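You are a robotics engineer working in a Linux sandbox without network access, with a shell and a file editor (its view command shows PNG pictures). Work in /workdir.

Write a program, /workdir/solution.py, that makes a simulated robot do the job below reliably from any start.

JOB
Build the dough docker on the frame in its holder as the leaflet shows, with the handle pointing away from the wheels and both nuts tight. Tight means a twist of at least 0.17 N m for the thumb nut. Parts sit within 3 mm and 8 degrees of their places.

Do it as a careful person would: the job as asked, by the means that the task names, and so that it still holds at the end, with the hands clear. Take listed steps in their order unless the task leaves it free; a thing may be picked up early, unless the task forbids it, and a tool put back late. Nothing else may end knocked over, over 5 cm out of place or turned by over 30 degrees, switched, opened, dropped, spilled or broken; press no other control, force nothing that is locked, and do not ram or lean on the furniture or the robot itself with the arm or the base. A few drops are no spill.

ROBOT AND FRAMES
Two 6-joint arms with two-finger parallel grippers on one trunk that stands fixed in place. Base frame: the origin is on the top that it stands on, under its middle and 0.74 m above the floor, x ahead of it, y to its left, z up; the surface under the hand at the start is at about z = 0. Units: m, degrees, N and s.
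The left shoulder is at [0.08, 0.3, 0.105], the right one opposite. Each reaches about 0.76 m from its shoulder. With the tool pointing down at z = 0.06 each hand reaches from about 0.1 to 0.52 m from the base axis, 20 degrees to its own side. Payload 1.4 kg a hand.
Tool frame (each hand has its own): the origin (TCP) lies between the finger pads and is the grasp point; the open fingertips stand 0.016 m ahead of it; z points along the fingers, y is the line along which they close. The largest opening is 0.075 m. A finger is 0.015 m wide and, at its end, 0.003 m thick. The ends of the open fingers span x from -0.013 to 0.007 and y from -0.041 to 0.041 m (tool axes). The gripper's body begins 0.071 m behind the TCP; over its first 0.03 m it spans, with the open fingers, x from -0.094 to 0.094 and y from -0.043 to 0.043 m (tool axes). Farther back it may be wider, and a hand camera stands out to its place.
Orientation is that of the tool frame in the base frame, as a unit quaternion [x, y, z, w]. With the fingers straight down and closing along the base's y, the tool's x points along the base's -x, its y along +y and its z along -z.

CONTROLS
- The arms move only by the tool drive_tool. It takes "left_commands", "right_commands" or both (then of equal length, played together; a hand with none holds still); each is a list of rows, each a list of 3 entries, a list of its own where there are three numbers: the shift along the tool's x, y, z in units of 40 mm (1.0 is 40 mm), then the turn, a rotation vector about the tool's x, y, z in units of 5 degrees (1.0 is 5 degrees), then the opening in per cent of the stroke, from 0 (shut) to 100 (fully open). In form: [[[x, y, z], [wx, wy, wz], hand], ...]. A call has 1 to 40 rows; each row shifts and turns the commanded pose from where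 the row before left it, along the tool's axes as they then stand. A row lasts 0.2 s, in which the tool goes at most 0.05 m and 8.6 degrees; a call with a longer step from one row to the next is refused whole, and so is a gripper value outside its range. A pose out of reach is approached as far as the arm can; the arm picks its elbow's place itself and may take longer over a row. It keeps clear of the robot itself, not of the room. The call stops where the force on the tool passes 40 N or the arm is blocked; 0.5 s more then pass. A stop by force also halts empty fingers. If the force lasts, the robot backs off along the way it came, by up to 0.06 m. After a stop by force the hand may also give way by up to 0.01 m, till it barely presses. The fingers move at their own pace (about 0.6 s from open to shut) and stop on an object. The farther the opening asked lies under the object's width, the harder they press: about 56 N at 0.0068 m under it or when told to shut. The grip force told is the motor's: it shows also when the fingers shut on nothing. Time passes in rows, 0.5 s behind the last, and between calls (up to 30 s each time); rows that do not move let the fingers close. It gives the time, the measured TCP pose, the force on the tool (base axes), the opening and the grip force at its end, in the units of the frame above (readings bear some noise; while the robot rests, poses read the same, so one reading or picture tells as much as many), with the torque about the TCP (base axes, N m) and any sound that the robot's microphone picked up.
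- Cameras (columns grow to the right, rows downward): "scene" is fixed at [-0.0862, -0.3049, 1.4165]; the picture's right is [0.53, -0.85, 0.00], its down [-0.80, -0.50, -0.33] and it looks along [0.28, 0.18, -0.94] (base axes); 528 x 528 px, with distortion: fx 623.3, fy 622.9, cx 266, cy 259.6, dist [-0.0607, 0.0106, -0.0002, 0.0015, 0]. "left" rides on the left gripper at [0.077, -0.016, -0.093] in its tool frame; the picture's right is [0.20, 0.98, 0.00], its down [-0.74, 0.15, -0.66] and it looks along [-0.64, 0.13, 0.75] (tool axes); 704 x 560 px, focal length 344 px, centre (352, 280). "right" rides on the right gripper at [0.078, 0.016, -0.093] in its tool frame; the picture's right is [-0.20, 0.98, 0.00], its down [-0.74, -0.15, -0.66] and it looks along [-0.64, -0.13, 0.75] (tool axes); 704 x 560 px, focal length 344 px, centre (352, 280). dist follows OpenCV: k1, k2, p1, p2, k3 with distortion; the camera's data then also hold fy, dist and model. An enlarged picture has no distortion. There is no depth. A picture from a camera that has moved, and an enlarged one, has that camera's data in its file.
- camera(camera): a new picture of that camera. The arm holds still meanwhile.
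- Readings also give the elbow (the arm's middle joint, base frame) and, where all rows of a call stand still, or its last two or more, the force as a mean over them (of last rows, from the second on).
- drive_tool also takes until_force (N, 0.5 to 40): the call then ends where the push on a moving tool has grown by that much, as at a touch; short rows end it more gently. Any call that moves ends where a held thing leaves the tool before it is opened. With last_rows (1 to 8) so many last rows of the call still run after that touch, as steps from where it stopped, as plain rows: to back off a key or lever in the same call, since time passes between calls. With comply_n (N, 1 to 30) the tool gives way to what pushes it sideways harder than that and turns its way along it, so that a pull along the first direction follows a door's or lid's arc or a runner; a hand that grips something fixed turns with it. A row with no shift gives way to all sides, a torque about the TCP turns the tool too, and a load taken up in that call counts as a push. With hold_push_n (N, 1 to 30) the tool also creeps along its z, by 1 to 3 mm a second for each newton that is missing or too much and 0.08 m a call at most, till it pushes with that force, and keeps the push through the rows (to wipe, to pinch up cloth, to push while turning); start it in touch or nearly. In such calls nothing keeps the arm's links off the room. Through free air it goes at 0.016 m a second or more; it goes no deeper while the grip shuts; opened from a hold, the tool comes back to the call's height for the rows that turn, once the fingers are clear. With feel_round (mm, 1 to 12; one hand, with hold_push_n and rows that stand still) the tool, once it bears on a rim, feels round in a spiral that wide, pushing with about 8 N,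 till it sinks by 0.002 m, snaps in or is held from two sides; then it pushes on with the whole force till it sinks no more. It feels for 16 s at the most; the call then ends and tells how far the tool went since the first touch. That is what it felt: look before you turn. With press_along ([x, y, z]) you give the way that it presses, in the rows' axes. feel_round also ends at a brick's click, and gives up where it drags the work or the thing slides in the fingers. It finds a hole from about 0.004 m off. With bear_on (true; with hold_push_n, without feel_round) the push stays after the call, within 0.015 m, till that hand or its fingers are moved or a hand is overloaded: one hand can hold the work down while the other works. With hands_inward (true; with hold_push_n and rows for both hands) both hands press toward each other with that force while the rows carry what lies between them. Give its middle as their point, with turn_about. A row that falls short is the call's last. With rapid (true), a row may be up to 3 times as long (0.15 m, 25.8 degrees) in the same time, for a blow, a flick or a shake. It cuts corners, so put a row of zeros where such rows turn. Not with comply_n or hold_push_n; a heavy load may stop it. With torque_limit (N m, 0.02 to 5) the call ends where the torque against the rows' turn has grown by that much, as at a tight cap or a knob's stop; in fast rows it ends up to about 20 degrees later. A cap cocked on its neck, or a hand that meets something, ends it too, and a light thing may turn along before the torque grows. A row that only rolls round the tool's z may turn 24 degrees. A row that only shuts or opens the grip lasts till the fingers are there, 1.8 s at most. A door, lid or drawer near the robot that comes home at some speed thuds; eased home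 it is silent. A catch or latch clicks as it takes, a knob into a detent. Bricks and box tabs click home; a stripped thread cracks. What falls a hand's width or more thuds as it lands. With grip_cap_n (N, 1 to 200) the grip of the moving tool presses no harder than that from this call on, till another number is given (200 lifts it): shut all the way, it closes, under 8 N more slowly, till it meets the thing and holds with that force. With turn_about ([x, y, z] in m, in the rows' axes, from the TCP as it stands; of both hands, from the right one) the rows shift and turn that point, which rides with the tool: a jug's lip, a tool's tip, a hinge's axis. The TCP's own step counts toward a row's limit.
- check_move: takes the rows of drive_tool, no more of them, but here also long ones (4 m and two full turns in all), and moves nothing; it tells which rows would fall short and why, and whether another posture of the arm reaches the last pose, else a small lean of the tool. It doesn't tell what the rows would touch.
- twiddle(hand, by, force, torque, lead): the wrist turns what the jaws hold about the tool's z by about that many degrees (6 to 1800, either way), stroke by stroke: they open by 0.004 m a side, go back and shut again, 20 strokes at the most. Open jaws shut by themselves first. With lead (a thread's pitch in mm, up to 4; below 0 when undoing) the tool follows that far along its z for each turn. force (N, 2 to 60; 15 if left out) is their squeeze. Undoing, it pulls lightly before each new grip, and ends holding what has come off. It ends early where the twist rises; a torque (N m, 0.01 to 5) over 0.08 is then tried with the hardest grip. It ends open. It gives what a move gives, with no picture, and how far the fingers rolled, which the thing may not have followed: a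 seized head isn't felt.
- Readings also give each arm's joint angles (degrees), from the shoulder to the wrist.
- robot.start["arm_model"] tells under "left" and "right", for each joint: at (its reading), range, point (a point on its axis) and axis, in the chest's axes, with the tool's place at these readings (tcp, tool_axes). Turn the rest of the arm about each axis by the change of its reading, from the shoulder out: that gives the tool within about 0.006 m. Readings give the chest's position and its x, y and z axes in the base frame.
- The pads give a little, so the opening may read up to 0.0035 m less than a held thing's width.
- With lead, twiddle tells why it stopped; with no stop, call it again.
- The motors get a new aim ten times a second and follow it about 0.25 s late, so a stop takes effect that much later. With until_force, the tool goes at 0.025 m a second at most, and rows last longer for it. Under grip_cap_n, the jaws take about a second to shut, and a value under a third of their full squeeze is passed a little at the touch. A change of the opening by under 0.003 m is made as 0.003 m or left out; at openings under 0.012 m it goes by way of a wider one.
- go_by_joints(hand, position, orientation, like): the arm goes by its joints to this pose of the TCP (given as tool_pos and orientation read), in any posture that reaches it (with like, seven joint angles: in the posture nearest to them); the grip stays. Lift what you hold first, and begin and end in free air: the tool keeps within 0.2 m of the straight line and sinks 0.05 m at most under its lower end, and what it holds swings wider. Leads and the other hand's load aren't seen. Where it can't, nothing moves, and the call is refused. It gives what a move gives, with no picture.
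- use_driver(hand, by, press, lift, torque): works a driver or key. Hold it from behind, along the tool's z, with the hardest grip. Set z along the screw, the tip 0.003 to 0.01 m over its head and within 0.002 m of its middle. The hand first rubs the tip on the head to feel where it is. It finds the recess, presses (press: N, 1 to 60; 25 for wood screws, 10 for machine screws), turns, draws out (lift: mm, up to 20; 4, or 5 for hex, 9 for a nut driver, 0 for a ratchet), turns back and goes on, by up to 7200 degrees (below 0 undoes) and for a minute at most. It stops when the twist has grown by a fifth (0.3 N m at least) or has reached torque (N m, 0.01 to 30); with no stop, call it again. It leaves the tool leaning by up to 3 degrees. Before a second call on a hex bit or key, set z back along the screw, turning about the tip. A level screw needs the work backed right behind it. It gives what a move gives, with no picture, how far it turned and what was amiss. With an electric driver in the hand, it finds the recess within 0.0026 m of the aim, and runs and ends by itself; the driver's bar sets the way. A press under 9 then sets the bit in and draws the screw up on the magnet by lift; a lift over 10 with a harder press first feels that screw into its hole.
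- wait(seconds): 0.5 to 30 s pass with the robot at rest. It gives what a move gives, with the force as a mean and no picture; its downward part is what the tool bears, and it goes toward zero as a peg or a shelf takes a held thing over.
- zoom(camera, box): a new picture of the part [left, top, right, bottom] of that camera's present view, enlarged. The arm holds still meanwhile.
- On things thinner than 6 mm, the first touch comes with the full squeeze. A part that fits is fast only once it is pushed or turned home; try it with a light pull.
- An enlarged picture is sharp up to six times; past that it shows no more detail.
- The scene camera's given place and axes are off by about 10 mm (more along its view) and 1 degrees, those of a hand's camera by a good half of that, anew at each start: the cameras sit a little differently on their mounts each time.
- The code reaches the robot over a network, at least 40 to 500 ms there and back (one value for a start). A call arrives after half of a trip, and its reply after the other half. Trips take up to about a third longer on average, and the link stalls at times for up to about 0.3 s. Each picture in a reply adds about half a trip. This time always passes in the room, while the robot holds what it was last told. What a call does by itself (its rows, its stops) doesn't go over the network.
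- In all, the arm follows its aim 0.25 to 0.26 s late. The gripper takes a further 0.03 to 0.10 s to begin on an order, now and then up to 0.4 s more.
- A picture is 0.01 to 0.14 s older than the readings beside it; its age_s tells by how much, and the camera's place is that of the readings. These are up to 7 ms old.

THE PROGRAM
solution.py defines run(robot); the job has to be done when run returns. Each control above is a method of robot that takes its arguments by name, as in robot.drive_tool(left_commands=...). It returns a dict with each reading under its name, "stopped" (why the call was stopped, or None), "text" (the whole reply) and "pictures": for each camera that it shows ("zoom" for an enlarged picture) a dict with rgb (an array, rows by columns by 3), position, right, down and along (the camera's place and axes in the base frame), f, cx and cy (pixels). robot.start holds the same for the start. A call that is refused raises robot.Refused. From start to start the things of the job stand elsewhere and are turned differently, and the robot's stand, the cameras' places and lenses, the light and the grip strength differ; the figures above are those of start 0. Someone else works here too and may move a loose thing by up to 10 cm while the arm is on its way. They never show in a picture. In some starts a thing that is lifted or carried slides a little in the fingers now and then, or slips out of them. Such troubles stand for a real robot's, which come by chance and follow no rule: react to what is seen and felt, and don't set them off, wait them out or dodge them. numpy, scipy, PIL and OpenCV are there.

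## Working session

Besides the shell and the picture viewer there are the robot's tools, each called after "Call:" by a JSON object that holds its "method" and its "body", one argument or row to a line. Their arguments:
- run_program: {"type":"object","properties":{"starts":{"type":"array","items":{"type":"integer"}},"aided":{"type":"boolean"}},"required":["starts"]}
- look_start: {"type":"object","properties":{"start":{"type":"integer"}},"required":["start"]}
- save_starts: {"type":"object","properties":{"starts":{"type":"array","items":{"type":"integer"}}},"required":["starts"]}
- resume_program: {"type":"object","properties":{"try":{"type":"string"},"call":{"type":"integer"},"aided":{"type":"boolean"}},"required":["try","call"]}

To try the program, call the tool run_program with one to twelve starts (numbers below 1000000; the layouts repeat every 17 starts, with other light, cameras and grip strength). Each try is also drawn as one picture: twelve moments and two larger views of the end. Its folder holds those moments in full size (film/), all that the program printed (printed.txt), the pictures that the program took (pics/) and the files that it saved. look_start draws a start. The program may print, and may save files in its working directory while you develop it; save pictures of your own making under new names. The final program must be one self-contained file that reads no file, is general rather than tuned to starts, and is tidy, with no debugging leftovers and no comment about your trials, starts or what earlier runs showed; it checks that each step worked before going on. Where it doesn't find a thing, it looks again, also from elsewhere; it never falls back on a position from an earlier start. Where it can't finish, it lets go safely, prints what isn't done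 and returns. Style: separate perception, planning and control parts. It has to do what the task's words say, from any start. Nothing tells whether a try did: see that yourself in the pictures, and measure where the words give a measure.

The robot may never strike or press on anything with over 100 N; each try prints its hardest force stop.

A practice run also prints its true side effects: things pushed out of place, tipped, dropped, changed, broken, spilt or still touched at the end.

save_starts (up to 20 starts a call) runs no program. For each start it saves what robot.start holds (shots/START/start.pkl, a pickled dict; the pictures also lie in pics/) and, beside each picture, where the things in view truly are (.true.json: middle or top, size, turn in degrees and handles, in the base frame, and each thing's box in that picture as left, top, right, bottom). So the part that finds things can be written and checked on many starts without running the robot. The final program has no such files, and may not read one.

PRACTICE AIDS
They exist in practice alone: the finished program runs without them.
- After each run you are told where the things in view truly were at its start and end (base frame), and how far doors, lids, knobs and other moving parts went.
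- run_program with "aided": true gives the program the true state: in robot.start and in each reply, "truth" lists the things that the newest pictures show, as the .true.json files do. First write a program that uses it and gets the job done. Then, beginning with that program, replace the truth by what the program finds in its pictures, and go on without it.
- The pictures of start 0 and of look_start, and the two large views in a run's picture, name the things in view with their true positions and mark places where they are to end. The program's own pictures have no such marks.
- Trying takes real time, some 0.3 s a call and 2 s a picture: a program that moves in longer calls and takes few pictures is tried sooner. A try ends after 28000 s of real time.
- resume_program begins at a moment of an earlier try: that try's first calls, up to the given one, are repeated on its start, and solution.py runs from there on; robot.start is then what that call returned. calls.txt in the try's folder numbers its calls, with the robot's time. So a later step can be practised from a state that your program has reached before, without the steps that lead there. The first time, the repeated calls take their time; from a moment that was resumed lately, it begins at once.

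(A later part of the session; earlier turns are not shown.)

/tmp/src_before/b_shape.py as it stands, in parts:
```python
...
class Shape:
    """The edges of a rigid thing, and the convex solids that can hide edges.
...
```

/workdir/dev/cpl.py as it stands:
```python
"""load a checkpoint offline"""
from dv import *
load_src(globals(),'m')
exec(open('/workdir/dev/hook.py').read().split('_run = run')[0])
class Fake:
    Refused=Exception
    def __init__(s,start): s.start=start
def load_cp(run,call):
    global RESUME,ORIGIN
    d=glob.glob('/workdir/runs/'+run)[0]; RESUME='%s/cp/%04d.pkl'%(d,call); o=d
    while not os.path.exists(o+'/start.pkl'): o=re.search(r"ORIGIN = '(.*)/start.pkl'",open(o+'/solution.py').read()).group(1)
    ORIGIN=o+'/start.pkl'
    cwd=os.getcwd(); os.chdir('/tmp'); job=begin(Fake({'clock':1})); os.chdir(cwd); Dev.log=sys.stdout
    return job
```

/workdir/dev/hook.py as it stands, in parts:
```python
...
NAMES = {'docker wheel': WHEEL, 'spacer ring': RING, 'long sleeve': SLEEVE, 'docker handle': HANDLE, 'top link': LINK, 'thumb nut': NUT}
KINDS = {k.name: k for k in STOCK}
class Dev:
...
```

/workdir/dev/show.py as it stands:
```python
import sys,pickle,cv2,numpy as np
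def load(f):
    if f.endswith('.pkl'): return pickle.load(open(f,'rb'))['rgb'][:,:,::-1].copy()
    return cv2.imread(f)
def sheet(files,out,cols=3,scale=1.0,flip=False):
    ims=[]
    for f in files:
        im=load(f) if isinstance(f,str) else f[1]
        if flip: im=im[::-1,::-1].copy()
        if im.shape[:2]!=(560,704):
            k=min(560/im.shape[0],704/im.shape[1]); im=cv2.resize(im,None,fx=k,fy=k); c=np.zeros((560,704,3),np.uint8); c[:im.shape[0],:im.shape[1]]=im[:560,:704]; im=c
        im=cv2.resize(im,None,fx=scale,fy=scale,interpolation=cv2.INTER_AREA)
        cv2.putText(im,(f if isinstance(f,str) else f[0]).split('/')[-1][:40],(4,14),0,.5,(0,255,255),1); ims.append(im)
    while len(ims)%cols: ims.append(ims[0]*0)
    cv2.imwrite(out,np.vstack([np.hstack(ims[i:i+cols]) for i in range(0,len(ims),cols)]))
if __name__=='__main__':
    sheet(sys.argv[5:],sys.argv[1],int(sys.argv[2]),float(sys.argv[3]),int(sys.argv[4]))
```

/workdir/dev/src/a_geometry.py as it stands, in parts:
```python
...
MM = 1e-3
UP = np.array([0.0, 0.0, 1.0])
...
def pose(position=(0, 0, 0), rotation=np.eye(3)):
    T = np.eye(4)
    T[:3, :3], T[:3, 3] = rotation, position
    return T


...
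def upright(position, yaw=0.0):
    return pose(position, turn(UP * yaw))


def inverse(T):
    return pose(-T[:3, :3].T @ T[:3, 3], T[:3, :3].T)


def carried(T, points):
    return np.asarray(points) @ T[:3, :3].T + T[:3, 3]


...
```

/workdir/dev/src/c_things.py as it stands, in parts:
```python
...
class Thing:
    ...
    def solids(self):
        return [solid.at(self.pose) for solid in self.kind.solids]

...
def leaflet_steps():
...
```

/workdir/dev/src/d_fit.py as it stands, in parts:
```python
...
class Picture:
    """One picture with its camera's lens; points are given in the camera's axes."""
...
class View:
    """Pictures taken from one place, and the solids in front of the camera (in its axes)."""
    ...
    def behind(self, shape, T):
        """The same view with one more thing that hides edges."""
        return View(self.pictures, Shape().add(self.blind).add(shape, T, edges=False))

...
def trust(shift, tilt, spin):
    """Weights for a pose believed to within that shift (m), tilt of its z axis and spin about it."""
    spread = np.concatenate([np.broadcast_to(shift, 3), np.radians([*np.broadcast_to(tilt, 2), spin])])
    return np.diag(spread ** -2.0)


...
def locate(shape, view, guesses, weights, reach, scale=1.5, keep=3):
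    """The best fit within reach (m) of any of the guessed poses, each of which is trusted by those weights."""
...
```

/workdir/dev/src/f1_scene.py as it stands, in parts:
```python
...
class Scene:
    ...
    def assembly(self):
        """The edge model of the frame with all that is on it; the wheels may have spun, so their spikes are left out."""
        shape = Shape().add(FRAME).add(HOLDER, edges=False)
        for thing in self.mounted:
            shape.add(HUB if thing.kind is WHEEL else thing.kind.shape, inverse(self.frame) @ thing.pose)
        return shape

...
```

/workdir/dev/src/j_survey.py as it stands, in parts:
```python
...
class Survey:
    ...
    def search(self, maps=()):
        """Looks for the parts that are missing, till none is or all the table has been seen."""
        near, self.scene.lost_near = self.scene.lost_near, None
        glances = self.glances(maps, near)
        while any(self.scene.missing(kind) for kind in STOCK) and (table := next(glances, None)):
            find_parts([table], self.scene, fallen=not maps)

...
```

```bash
cd /workdir/runs; cat 028_start144/log.txt | cut -c1-200 | head -40; echo; n=$(grep -n "PLAN handle" 028_start138/log.txt | head -1 | cut -d: -f1); tail -n +$n 028_start138/log.txt | grep -v "settle" | cut -c1-200 | head -70
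```

```text
   6     3 mount left 0.67 [-2.8  0.6 -8.3]
  12     7 mount right 0.6 [-4.   0.8  8.8]
  50    42 holder 0.19 454 
  50    42 holder 0.13 886 
  50    42 holder 0.31 373 
  50    42 holder 0.24 361 
  50    42 holder 0.18 636 
  50    42 holder 0.51 270 
  55    61 glance right [ 0.1 -0.5  0.1] -130/0 1
  60    69 glance left [0.1 0.5 0.1] 150/0 1
  60    69 holder 0.3 290 
  63    74 glance left [0.3 0.5 0.2] 75/15 1
  63    74 holder 0.3 806 
  63    74 holder 0.17 763 
  68    80 glance right [ 0.1 -0.5  0.1] -60/0 1
  68    80 holder 0.22 486 
  71    85 glance right [ 0.5 -0.4  0.2] -20/25 1
  76    91 glance left [0.1 0.5 0.1] 95/0 1
  76    91 holder 0.29 456 
  76    91 holder 0.68 184 
  80    95 calib left 0.18 595 3
  84    98 calib left 0.11 732 15
  88   102 calib left 0.14 501 20
  92   107 calib left 0.13 355 6
  96   111 calib left 0.17 432 23
 100   115 calib left 0.19 859 15
 104   119 calib left 0.19 655 18
 108   122 calib left 0.17 650 9
 108   122 errors [0. 0. 0. 0. 0. 0. 0. 0. 0. 0. 0. 0.] None
 110   125 END real 230 cpu 19

 395   587 PLAN handle on the square post, 43 mm up right [244.5 -98.8] 16/30 0.9 True 3 [ 0.  0. 40.]
 399   591 bore 0.07
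 399   591 sight handle 0.74 [ 3.4 -0.6  0.5] est-true [3.9 3.1 0.5] yaw 0.3 true tilt 0 est 0.0
 402   595 sight handle 0.68 [-1.2 -0.3  0.3] est-true [2.6 2.7 0.8] yaw 0.4 true tilt 0 est 0.0
 403   598 gripped 25.7 22.5
 405   600 held 0.69 250 [ 1.2 -0.3  0.4] [-0.4  0.9 -0.1] est-true [2.3 1.4 0.7] yaw 0.4 true tilt 0 est 0.8
 405   600 seat 90/29 0.61
 410   612 held 0.62 256 [1.4 0.2 0.5] [ 0.6  0.2 -0.1] est-true [ 0.6 -0.6 -0.7] yaw 0.9 true tilt 1 est 0.5
 410   612 frame 0.41 276 [ 29.8   0.3 168.8] lean [ 0.6 -0.6] est-true [ 0.   1.  -0.7] yaw -0.0 true tilt 0 est 0.3
 411   612 watch 0.57 0.54 166 [ 28.3   3.2 168. ] lean [-0.5 -2.9]
 411   612 fused [ 27.9  -0.8 168.4] lean [-0.2 -1.5] true mid [ 83.   -0.  181.5] tilt 1 frame tilt 0
 413   616 held 0.61 256 [ 0.   0.1 -0. ] [-0.6  0.7  1.3] est-true [ 0.4 -1.2 -1. ] yaw 0.1 true tilt 1 est 1.0
 413   616 frame 0.49 174 [ 28.1  -4.3 154.7] lean [ 0.6 -2.2] est-true [ 3.4 -0.1 -1. ] yaw 0.1 true tilt 0 est 3.1
 414   616 watch 0.54 0.63 211 [ 26.    3.2 154.4] lean [-0.5  0.1]
 414   616 fused [ 25.5  -4.  155.5] lean [-0.5 -1.3] true mid [ 82.    4.  167.5] tilt 1 frame tilt 0
 419   624 held 0.62 257 [-0.  -0.2  0. ] [ 0.8  1.1 -0.4] est-true [ 0.4 -0.7 -2. ] yaw 0.6 true tilt 1 est 2.1
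 419   624 frame 0.46 185 [ 24.   -5.7 153.2] lean [ 1.6 -1.8] est-true [ 8.5 -4.2 -4.1] yaw -0.1 true tilt 0 est 3.0
 420   624 watch 0.55 0.52 163 [ 25.8   0.5 151.4] lean [ 0.4 -1.4]
 420   624 fused [ 24.8  -6.3 152.7] lean [ 1.2 -1.9] true mid [ 82.    6.  162.5] tilt 1 frame tilt 0
 420   624 EDGE 150.0 None 152.75 [ -0.3   0.6 -11.9]
 422   627 held 0.61 257 [-0.1  0.1 -0. ] [0.1 0.3 0.4] est-true [ 1.1 -1.4 -1. ] yaw 0.4 true tilt 2 est 2.2
 422   627 frame 0.45 182 [ 32.4  -5.8 146.7] lean [ 2. -2.] est-true [8.3 2.  3. ] yaw -0.0 true tilt 0 est 3.4
 423   627 watch 0.54 0.57 164 [ 28.1   5.6 151. ] lean [ 0.2 -0.7]
 423   627 fused [ 27.4  -6.6 152.4] lean [-0.8 -1.2] true mid [ 84.    5.  162.5] tilt 2 frame tilt 0
 425   631 held 0.62 259 [-1.5 -0.2 -0.6] [-1.2  2.3  0.5] est-true [ 1.   0.7 -2.1] yaw 0.3 true tilt 3 est 5.1
 425   631 frame 0.4 188 [ 23.7  -5.  154.1] lean [ 2.5 -0. ] est-true [11.6 -5.7 -3.9] yaw -0.0 true tilt 0 est 4.7
 426   631 watch 0.54 0.53 202 [ 28.1   5.7 152.6] lean [1.  3.3]
 426   631 fused [ 27.   -5.1 154.6] lean [1.9 1.3] true mid [ 85.   13.  163.5] tilt 3 frame tilt 0
 429   637 held 0.63 259 [ 0.2 -0.2  0. ] [ 0.8  0.4 -0.4] est-true [ 0.2  0.8 -0.8] yaw 0.5 true tilt 1 est 3.8
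 429   637 frame 0.49 169 [ 24.5  -5.3 139.5] lean [0.4 0.6] est-true [21.2 -4.  -5. ] yaw -0.6 true tilt 0 est 3.2
 430   637 watch 0.51 0.47 167 [ 27.9  -2.3 140.1] lean [-0.8  0.7]
 430   637 fused [ 27.3  -7.2 141.2] lean [-0.2  0.5] true mid [ 84.   19.  148.5] tilt 1 frame tilt 0
 430   637 EDGE 150.0 None 141.23 [-2.  -0.5 -1.4]
 434   643 held 0.53 260 [ 0.3  0.  -0. ] [ 0.1 -1.3  1.3] est-true [-0.1  0.2  0.8] yaw -0.4 true tilt 1 est 3.5
 434   643 frame 0.22 533 [ 28.    8.8 128.3] lean [-0.9  1.1] est-true [16.4  1.3 -6.5] yaw -0.3 true tilt 0 est 2.1
 435   643 watch 0.51 0.39 214 [ 24.9   4.3 128.2] lean [-0.3  0.2]
 435   643 fused [ 24.9   4.3 128.2] lean [-0.3  0.2] true mid [ 81.   28.  135.5] tilt 1 frame tilt 0
 435   643 EDGE 133.0 None 128.16 [-0.5 -1.4 -2. ]
 436   647 down 126 [-0.5 -0.9 -0.7] [6.3, 2.8, 2.2] handle [ 429 -141  133] y-88 t0 | frame [400 -60  81] y-90 t0
 437   648   > heard: thud
 438   648 POST 0.25 197 0.17 [25.7 -0.1 60.6] lean [-1.  -2.7] seat 64.0
 439   648 POST 0.22 350 0.64 [26.3  0.  81.2] lean [0.4 0.6] seat 64.0
 439   648 SETBACK the handle is not seen on its post
 442   659 TOUCH right 30/35
 445   663 POST 0.24 324 0.59 [ 27.    0.5 123.5] lean [ 1.  -0.3] seat 64.0
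 447   666 POST 0.25 320 0.59 [ 27.    0.5 122.2] lean [-0.5 -0.6] seat 64.0
 449   670 down 109 [-1.3 -1.5 -0.3] [0.5, 0.5, 1.5] frame [400 -60  81] y-90 t0
 450   672 down 85 [-1.1 -1.1 -0.5] [0.9, 0.2, 1.4] frame [400 -60  81] y-90 t0
 451   674 down 60 [-0.4 -0.6 -1.7] [-0.1, -0.3, 1.4] frame [400 -60  81] y-90 t0
 453   675 POST 0.2 266 0.54 [25.4 -0.1 64.9] lean [-0.2 -2.7] seat 64.0
 456   682 POST 0.25 297 0.59 [25.4  1.3 68.2] lean [0.9 3.7] seat 64.0
 456   682 SETBACK the handle is not seen on its post
 459   690 TOUCH right 30/35
 462   692 POST 0.18 267 0.56 [25.2 -0.4 61.3] lean [ 0.5 -2.4] seat 64.0
 464   696 POST 0.18 267 0.54 [25.6 -0.5 68.6] lean [ 0.1 -2. ] seat 64.0
 466   699 down 60 [ 0.6 -0.9 -1.1] [0.8, -0.5, 4.5] frame [400 -60  81] y-90 t0
 468   700 POST 0.2 264 0.54 [25.3 -0.6 65.8] lean [ 1.2 -3.2] seat 64.0
 471   707 POST 0.18 300 0.57 [25.5  0.6 67.3] lean [-0.6  1.9] seat 64.0
 471   707 SETBACK the handle is not seen on its post
 474   715 TOUCH right 30/35
 477   717 POST 0.18 267 0.57 [25.4 -0.5 60. ] lean [ 0.2 -0.6] seat 64.0
 479   721 POST 0.2 267 0.53 [25.5 -1.2 69.2] lean [ 0.1 -1.4] seat 64.0
 481   724 down 60 [-1.  -0.9 -0.7] [0.2, 0.0, 1.2] frame [400 -60  81] y-90 t0
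 483   725 POST 0.21 264 0.54 [25.3 -0.4 64.6] lean [ 0.2 -2.8] seat 64.0
 486   732 POST 0.19 297 0.58 [24.8  1.6 63.9] lean [-0.6  1.5] seat 64.0
 486   732 SETBACK the handle is not seen on its post
 489   740 TOUCH right 30/35
 492   742 POST 0.17 271 0.56 [25.2 -0.3 60.8] lean [ 0.1 -1.8] seat 64.0
 494   745 POST 0.19 270 0.54 [24.9 -0.5 64.6] lean [ 0.8 -2.6] seat 64.0
 496   749 down 60 [ 0.9 -0.3 -1. ] [-3.1, -2.4, 1.3] frame [400 -60  81] y-90 t0
```

```bash
cd /workdir/dev && d=/workdir/runs/028_start138/dbg; python show.py /tmp/s.png 2 0.9 1 $d/0410_aim.jpg $d/0413_aim.jpg $d/0414_watch.jpg $d/0429_aim.jpg; ls /workdir/runs/028_start144/pics | tr '\n' ' '
```

```text
000_left.json 000_left.png 000_right.json 000_right.png 000_scene.json 000_scene.png 002_zoom.json 002_zoom.png 003_left.json 003_left.png 005_zoom.json 005_zoom.png 006_left.json 006_left.png 008_zoom.json 008_zoom.png 010_right.json 010_right.png 012_zoom.json 012_zoom.png 013_right.json 013_right.png 014_left.json 014_left.png 018_left.json 018_left.png 021_left.json 021_left.png 025_left.json 025_left.png 028_left.json 028_left.png 032_left.json 032_left.png 035_left.json 035_left.png 036_right.json 036_right.png 040_right.json 040_right.png 043_right.json 043_right.png 047_right.json 047_right.png 050_right.json 050_right.png 054_right.json 054_right.png 057_right.json 057_right.png 064_right.json 064_right.png 070_left.json 070_left.png 073_left.json 073_left.png 079_right.json 079_right.png 083_right.json 083_right.png 089_left.json 089_left.png 093_zoom.json 093_zoom.png 094_left.json 094_left.png 098_zoom.json 098_zoom.png 099_left.json 099_left.png 102_zoom.json 102_zoom.png 103_left.json 103_left.png 107_zoom.json 107_zoom.png 108_left.json 108_left.png 111_zoom.json 111_zoom.png 112_left.json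 112_left.png 116_zoom.json 116_zoom.png 117_left.json 117_left.png 120_zoom.json 120_zoom.png 121_left.json 121_left.png 125_zoom.json 125_zoom.png 126_left.json 126_left.png 
```

View /tmp/s.png

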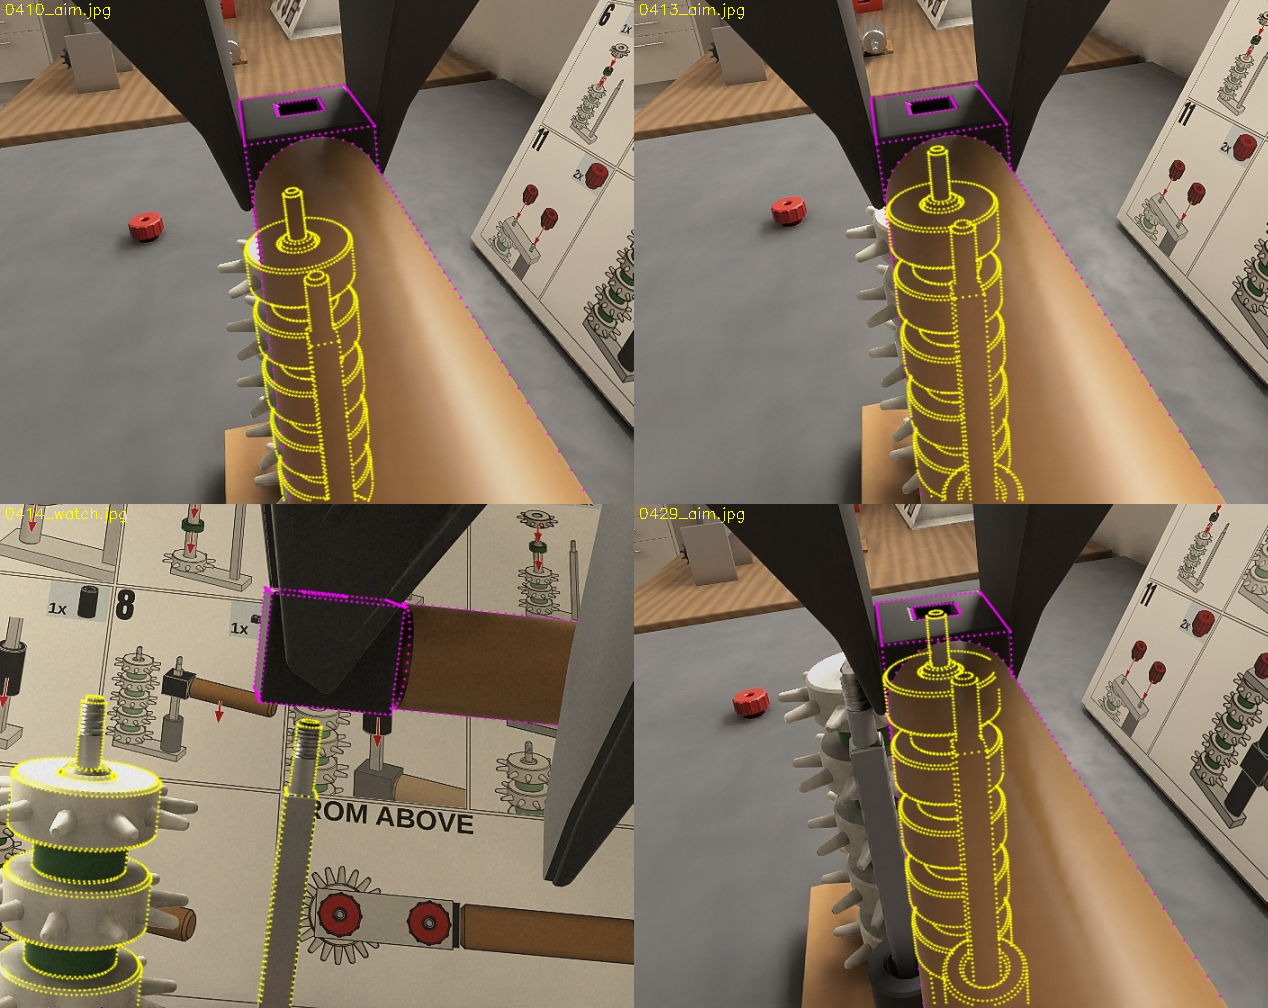

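```bash
cd /workdir/dev && export OMP_NUM_THREADS=1 && cat > t53.py <<'E'
from cpl import *
import cpl
Dev.log=open('/dev/null','w')
def swollen(shape,by):
    s=Shape(); s.solids=[p-(0,0,0,by) for p in shape.solids]; return s
want=sys.argv[1]; BY=[float(x) for x in sys.argv[2:]]
for log in sorted(glob.glob('/workdir/runs/02[68]*/log.txt')):
    d=os.path.dirname(log); kind=None; rows=[[] for _ in BY]
    for l in open(log):
        m=re.search(r'PLAN (.*?) on ',l)
        if m: kind=KINDS[m.group(1)]
        if kind is None or kind.name!=want or not re.search(r'\d frame ',l): continue
        p=pickle.load(open('%s/dbg/%04d_aim.pkl'%(d,int(l.split()[0])),'rb'))
        f=[t for t in p['truth'] if t['name']=='docker frame']; c=[t for t in p['truth'] if NAMES.get(t['name']) is kind and t['centre'][2]>.1]
        if not f or not c: continue
        F=upright(np.array(f[0]['centre'])-.0815*UP,f[0]['yaw']); true=carried(inverse(F),max(c,key=lambda t:t['centre'][2])['centre'])
        sc=Scene(); sc.frame=sc.holder=np.eye(4); sc.mounted=[Thing(s.kind,s.seat) for s in leaflet_steps()[:p['mounted']]]
        b=Shape(); b.solids=p['blind']; view=View([Picture(cv2.imdecode(a,1),fo,c) for a,fo,c in p['pics']],b); held=p['poses'][0]
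        for by,row in zip(BY,rows):
            st=locate(sc.assembly(),view.behind(swollen(kind.shape,by*MM),held),[inverse(p['camera'])@F],trust(2*MM,.7,.7),6*MM)
            e=(carried(inverse(st.pose)@held,kind.solids[0].pose[:3,3])-true)/MM
            row.append('%.2f/%d %+.1f,%+.1f'%(st.support,st.count,e[0],e[1]))
    for by,row in zip(BY,rows):
        if row: print(d[-3:],by,' | '.join(row[:6]))
E
python t53.py handle 0 1.5
```

```text
Traceback (most recent call last):
  File "/workdir/dev/t53.py", line 13, in <module>
    p=pickle.load(open('%s/dbg/%04d_aim.pkl'%(d,int(l.split()[0])),'rb'))
                  ~~~~^^^^^^^^^^^^^^^^^^^^^^^^^^^^^^^^^^^^^^^^^^^^^^^^^^
FileNotFoundError: [Errno 2] No such file or directory: '/workdir/runs/026_start120/dbg/0479_aim.pkl'
```

```bash
cd /workdir/dev; wc -l src/*; cat src/l_mount.py
```

```text
   114 src/a_geometry.py
   118 src/b_shape.py
   209 src/c_things.py
   188 src/d_fit.py
   223 src/e_arm.py
    86 src/f1_scene.py
    97 src/f2_sight.py
   176 src/f3_find.py
   453 src/g_plan.py
   185 src/h_hand.py
    55 src/i_crew.py
   124 src/j_survey.py
   172 src/k_pick.py
   309 src/l_mount.py
    54 src/m_job.py
  2563 total
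# =============================================================================
# Control: putting a part on the frame; heights are of its underside, in mm over the frame's foot
# =============================================================================
SEAT_TOLERANCE = 2.0
NUT_SINKS = 3.0           # a nut slides that far onto its stud before the thread takes
NUT_PITCH = 1.0
NUT_CLEAR = 50.0          # the opening while the hand goes back
TIGHT_TORQUE = 0.25       # N m; well over the twist asked for, and under that at which the pads slip
SHORT_STROKE = 35.0       # degrees, once the nut has begun to resist
MOST_TURNS = 11
ATTEMPTS = 6


class Mounting:
    """Lines the held part up with its post, slides it down, lets it go and checks that it sits."""

    def __init__(self, crew, hand, step, goal):
        self.crew, self.scene, self.hand, self.step, self.kind = crew, crew.scene, hand, step, step.kind
        self.assembly = self.scene.assembly()
        self.seat = inverse(self.scene.frame) @ goal
        self.frame = self.scene.frame        # as this hand finds it in its present posture
        self.watcher = None
        self.level = STUD_TOP                # of the part, as last known

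    def tool_at(self, height, spin=0.0, frame=None):
        """The tool's pose with the part at that height, plumb over or under the middle of the stud."""
        middle = (SHOULDER + STUD_TOP) / 2
        part = (self.frame if frame is None else frame) @ raised(self.seat, (middle - self.step.z) * MM)
        return spun_about_z(raised(part, (height - middle) * MM), spin) @ inverse(self.hand.hold)

    def height(self, frame=None):
        part = (self.hand.tool @ self.hand.hold)[:3, 3]
        return carried(inverse(self.frame if frame is None else frame), part)[2] / MM

    def run(self):
        self.arrive()
        try:
            self.put_on()
            self.hand.held = None
        except Setback:
            if self.hand.holding or not self.has_dropped_on():
                self.withdraw()
                raise
        self.finish()
        self.scene.mounted.append(Thing(self.kind, self.scene.frame @ self.seat))
        self.withdraw()

    def arrive(self, offset=0.0):
        """Brings the hand over the stud; the offset (mm) tells how much lower than the part's underside it may hang."""
        self.crew.park(self.crew.other(self.hand))
        self.watcher, self.frame = None, self.scene.frame
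        poses = np.array([self.tool_at(STUD_TOP + height - offset) for height in APPROACH])
        handy = np.isfinite(self.crew.room(self.hand, margin=1).cost(poses, self.hand.asked))
        if not self.crew.go(self.hand, poses[handy]):
            self.hand.shunned.append(poses[0])
            raise Setback("there is no way to the frame")

    def put_on(self):
        self.aim()
        if self.kind is LINK:
            self.pass_edge(STUD_TOP, 7)
        else:
            self.frame = self.pass_edge(STUD_TOP, STUD_TOP - SHOULDER - 5)
            self.pass_edge(SHOULDER, 7)
        self.slide_down(self.lowest())
        self.hand.open_to(self.kind.width + RELEASE_PLAY)

    def aim(self):
        if self.kind in (HANDLE, LINK, NUT):
            self.call_watcher()
        self.frame = self.sight_frame()
        self.hand.glide(self.tool_at(STUD_TOP + 5), 0.3)
        self.frame = self.sight_frame()

    def finish(self):
        """Fastens the part that is on its post; it cannot be fetched anew, so setbacks are dealt with here."""
        for attempt in range(ATTEMPTS):
            try:
                if self.fasten(afresh=attempt > 0):
                    return
            except Setback as setback:
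                print(f"{self.step}: {setback}")
                note("SETBACK", setback)  # DBG
        raise Unfinished(f"the {self.kind.name} is on its post, but not home")

    def fasten(self, afresh):
        """Tells whether the part sits on its seat; from the second time on, it is first pushed down."""
        if afresh:
            self.push()
        for _ in range(2):      # at the first look it may still be sliding
            self.level = self.height_on_post(self.step.z - 1, self.level + 4)
            if self.level < self.step.z + SEAT_TOLERANCE:
                return True
        return False

    def push(self):
        """Pushes the part down with the fingertips of whichever hand has room for that."""
        self.withdraw()
        with self.scene.including(Thing(self.kind, self.scene.frame @ self.seat)):
            hand, grip, tips = self.free_hand(Step(TIPS, self.step.x, self.step.z + self.kind.height + 3))
        hand.hold, hand.asked = inverse(raised(tips @ grip, -3 * MM)) @ self.scene.frame @ self.seat, TIPS.width + RELEASE_PLAY
        self.come_back(hand, (12, 4), offset=self.kind.height)
        self.slide_down(self.step.z - 4)
        hand.rise(6 * MM, 0.3)

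    def free_hand(self, step):
        """The hand that has the most room for that step, its grip, and the pose of what it would seat."""
        plan = plan_touch(self.crew.rooms(), step) or plan_touch(self.crew.rooms(margin=1), step)
        if plan is None:
            raise Setback(f"no hand has room to get at the {self.kind.name}")
        note("TOUCH", plan[0].side, ht(plan[2] @ plan[1]))  # DBG
        return self.crew.hand_of(plan[0]), *plan[1:]

    def come_back(self, hand, heights, offset=0.0):
        """Brings an empty hand to the part on its post; it looks before it goes to each of those heights over it."""
        self.hand = hand
        with self.scene.including(Thing(self.kind, raised(self.scene.frame @ self.seat, (self.level - self.step.z) * MM))):
            self.arrive(offset)
        for above in heights:
            found = self.sight_on_post(hand, self.frame, self.step.z - 1, self.level + 4)
            if found:
                self.level, self.frame = found
            elif self.kind is NUT:
                raise Setback("the thumb nut is not seen on its stud")
            hand.glide(self.tool_at(self.level + above), 0.3)

    def withdraw(self):
        self.hand.rise((STUD_TOP + APPROACH[0] - self.height()) * MM, 0.3 if self.hand.holding else 0.7)
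        self.dismiss_watcher()

    def dismiss_watcher(self):
        if self.watcher:
            self.crew.park(self.watcher)
            self.watcher = None

    def call_watcher(self):
        """Brings the other hand's camera to where it sees the part from the side."""
        if not self.watcher:
            watcher, part = self.crew.other(self.hand), (self.hand.tool @ self.hand.hold)[:3, 3]
            watcher.asked = MAX_OPENING
            across = heading_of(part - self.hand.arm.camera(self.hand.joints)[:3, 3])
            if self.crew.go(watcher, lookouts(self.crew.room(watcher), part - 0.02 * UP, across)[:6]):
                self.watcher = watcher

    def sight_frame(self):
        """Where the frame stands for the hand, from how the cameras see the held part stand to it."""
        hand, kind = self.hand, self.kind
        if not hand.holding:
            raise Setback(f"the {kind.name} is no longer in the fingers")
        shot = hand.look((hand.tool @ hand.hold)[:3, 3] - 0.01 * UP, 2)
        held = see_held(hand, shot)
        stand = locate(self.assembly, shot.view.behind(kind.shape, held.pose), [shot.seen(self.frame)],
                       trust(2 * MM, 0.7, 0.7), 6 * MM)
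        note("frame", round(stand.support, 2), stand.count, rel(held, stand), versus(None, shot.camera @ stand.pose))  # DBG
        draw(shot, [(kind.shape, held.pose), (self.assembly, stand.pose)], "aim")  # DBG
        sightings = [(held, stand)] if min(held.support, stand.support) > 0.25 else []
        frame, part = shot.camera @ stand.pose if sightings else self.frame, hand.tool @ hand.hold
        if not sightings:
            self.call_watcher()
        if self.watcher:
            shot = self.watcher.look(part[:3, 3] - 0.01 * UP, 3.5)
            held, stand = watch_held(shot, self.assembly, self.scene.frame, kind, finger_shape(round(hand.opening)),
                                     inverse(frame) @ part, hand.hold)
            note("watch", round(stand.support, 2), round(held.support, 2), held.count, rel(held, stand))  # DBG
            draw(shot, [(kind.shape, held.pose), (self.assembly, stand.pose)], "watch")  # DBG
            if min(held.support, stand.support) > 0.3:
                sightings.append((held, stand))
        if not sightings:
            raise Setback(f"the frame is not seen under the {kind.name}")
        seen = frame @ relative_pose(sightings)
        note("fused", rel(relative_pose(sightings)), true_place(kind))  # DBG
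        hand.hold = inverse(hand.tool) @ pose(part[:3, 3], seen[:3, :3])
        return shifted(frame, part[:3, 3] - seen[:3, 3])

    def pass_edge(self, edge, depth):
        """Slides the part that far (mm) past an edge of its post; where the frame is then seen to stand."""
        hand, passed = self.hand, edge - min(depth - 3.7, 3)
        for _ in range(4):
            hand.settle(self.tool_at(edge + 3), 1.0 * MM, hand.hold[:3, 3])
            stopped = hand.press(self.tool_at(edge - depth), 0.2)
            frame = self.sight_frame()
            note("EDGE", edge, stopped, self.height(frame), hand.strain / MM)  # DBG
            if not stopped and passed < self.height(frame) < edge + 1.5:
                hand.stir(self.tool_at(edge - depth - 1), 1.5 * MM)
                frame = self.sight_frame()
                note("STIR", edge, self.height(frame), hand.strain / MM)  # DBG
            if self.height(frame) < passed:
                return frame
            hand.rise((edge + 6 - self.height(frame)) * MM, 0.2)
            self.call_watcher()
            self.frame = self.sight_frame()
            hand.glide(self.tool_at(edge + 5), 0.3)
            self.frame = self.sight_frame()
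        raise Setback(f"the {self.kind.name} does not go onto its post")

    def lowest(self):
        """The height down to which the hand has room to carry the part."""
        left = free_descent(self.crew.room(self.hand, margin=1), self.step,
                            (self.scene.frame @ self.seat @ inverse(self.hand.hold))[None])[0][0]
        return min(self.step.z + left / MM - 2, SHOULDER if self.kind is LINK else SHOULDER - 7)

    def slide_down(self, bottom):
        top = self.height()
        for height in np.linspace(top, bottom, int(abs(top - bottom) / 28) + 2)[1:]:
            stopped = self.hand.press(self.tool_at(height))
            note("down", round(height), self.hand.strain / MM, self.hand.reply[self.hand.side + "_wrist_force"], tru(self.kind.name.split()[-1], "frame")[-90:])  # DBG
            if stopped or self.hand.strain[2] < -7 * MM:
                break
        self.level = self.height()

    def sight_on_post(self, hand, frame, low, high):
        """The height of the part that is let go on its post, and where the frame stands; None if it is not seen."""
        low, high = (low - self.step.z) * MM, (high - self.step.z) * MM
        middle = carried(frame @ self.seat, UP * (low + high + self.kind.height * MM) / 2)
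        shot = hand.look(middle, 2 if high - low < 0.03 else 1.3)
        part, stand = find_on_post(shot, self.assembly, frame, self.kind, self.seat, low, high)
        relative = inverse(stand.pose) @ part.pose
        note("POST", round(part.support, 2), part.count, round(stand.support, 2), rel(relative), "seat", self.step.z)  # DBG
        if min(part.support, stand.support) < 0.28 or part.count < 25:
            return None
        return relative[2, 3] / MM, shot.camera @ stand.pose

    def height_on_post(self, low, high):
        """How high the part is on its post; where this hand cannot tell, the other one looks."""
        found = self.sight_on_post(self.hand, self.frame, low, high)
        if found is None:
            self.call_watcher()
            found = self.watcher and self.sight_on_post(self.watcher, self.scene.frame, low, high)
        if found is None:
            raise Setback(f"the {self.kind.name} is not seen on its post")
        return found[0]

    def has_dropped_on(self):
        """Whether a part that has left the fingers is on its post all the same."""
        self.hand.open_to(self.kind.width + RELEASE_PLAY)
        self.withdraw()
        high = STUD_TOP - NUT_SINKS if self.kind is NUT else SHOULDER
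        poses = lookouts(self.crew.room(self.hand), carried(self.scene.frame @ self.seat, 0.04 * UP), yaw_of(self.scene.frame))
        found = self.crew.go(self.hand, poses[:6]) and self.sight_on_post(self.hand, self.scene.frame, self.step.z - 1, high + 1)
        if found:
            self.level, self.hand.held = found[0], None
        return bool(found)


class Screwing(Mounting):
    """Sets a nut on its stud and turns it down, stroke by stroke, till the twist stops the hand twice running."""

    def put_on(self):
        self.aim()
        self.pass_edge(STUD_TOP, NUT_SINKS + 2)
        self.level = STUD_TOP - NUT_SINKS

    def return_to_nut(self):
        """Gets round the nut anew, with the hand and the grip that have the most room to turn it."""
        self.hand.open_to(NUT_CLEAR)
        self.withdraw()
        hand, grip, seat = self.free_hand(self.step)
        self.seat, hand.hold, hand.asked = inverse(self.scene.frame) @ seat, inverse(grip), NUT_CLEAR
        self.come_back(hand, (6, 0))

    def stroke_span(self):
        """How far the hand has room to turn clockwise."""
        angles = np.arange(0, 200, 5)
        room = self.crew.room(self.hand, margin=2)
        cost = np.max([room.cost(np.array([self.tool_at(height, -angle, self.scene.frame) for angle in angles]), NUT_CLEAR)
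                       for height in (self.step.z, STUD_TOP)], axis=0)
        easy = np.cumprod(np.isfinite(cost) & (cost <= max(8, cost[0] + 1))).sum()
        if not easy or angles[easy - 1] < SHORT_STROKE:
            raise Setback("the hand has no room to turn the nut")
        return angles[easy - 1]

    def fasten(self, afresh):
        if afresh or distance(self.hand.tool, self.tool_at(self.level)) > 10 * MM:
            self.return_to_nut()
        self.dismiss_watcher()
        hand, span = self.hand, self.stroke_span()
        frames = [self.frame, self.frame]        # as found from both ends of the stroke

        def arc(height, start, end):
            return hand.arm.joints_for(np.array([self.tool_at(height, -angle, blend(*frames, angle / span))
                                                 for angle in np.linspace(start, end, 25)]))

        def look(end, height):
            found = self.sight_on_post(hand, frames[end], height - 2, height + 2)
            if found:
                frames[end] = blend(frames[end], found[1], 0.7)
            return found[0] if found else height

        height, total, stops = self.level, 0, []
        checkpoint(None, "fasten", [self.hand.side, self.step.x, self.seat, self.frame])  # DBG
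        while total < MOST_TURNS * 360:
            push = 2.0 if height > STUD_TOP - NUT_SINKS - 0.6 else 0.3
            pace, squeeze = (0.9, 6.5) if height > self.step.z + 0.9 else (0.5, 10)
            end = min(span, SHORT_STROKE) if any(stops[-3:]) else span
            stopped = hand.follow(arc(height - push, 0, end), pace, NUT.width - squeeze, grip_cap_n=200, torque_limit=TIGHT_TORQUE)
            turned = np.clip(wrap(yaw_of(self.frame @ self.seat) - yaw_of(hand.tool @ hand.hold) - 90) + 90, 0, span)
            note("STROKE", len(stops), round(turned), "of", end, hand.opening, hand.reply[hand.side + "_grip_force"], hand.strain / MM, hand.reply[hand.side + "_wrist_torque"], stopped, tru("nut", "frame"))  # DBG
            height, total = max(self.step.z, height - NUT_PITCH * turned / 360), total + max(turned, 30)
            stops.append(bool(stopped) and "torque" in stopped)
            hand.open_to(NUT_CLEAR)
            if sum(stops[-3:]) >= 2 and turned < SHORT_STROKE and height < self.step.z + 1.5:
                return True
            if turned > span - 5 and len(stops) % 6 == 1:
                height = look(1, height)
            hand.follow(arc(height, turned, 0))
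            height = look(0, height)
        raise Unfinished("the thumb nut does not come tight")
```

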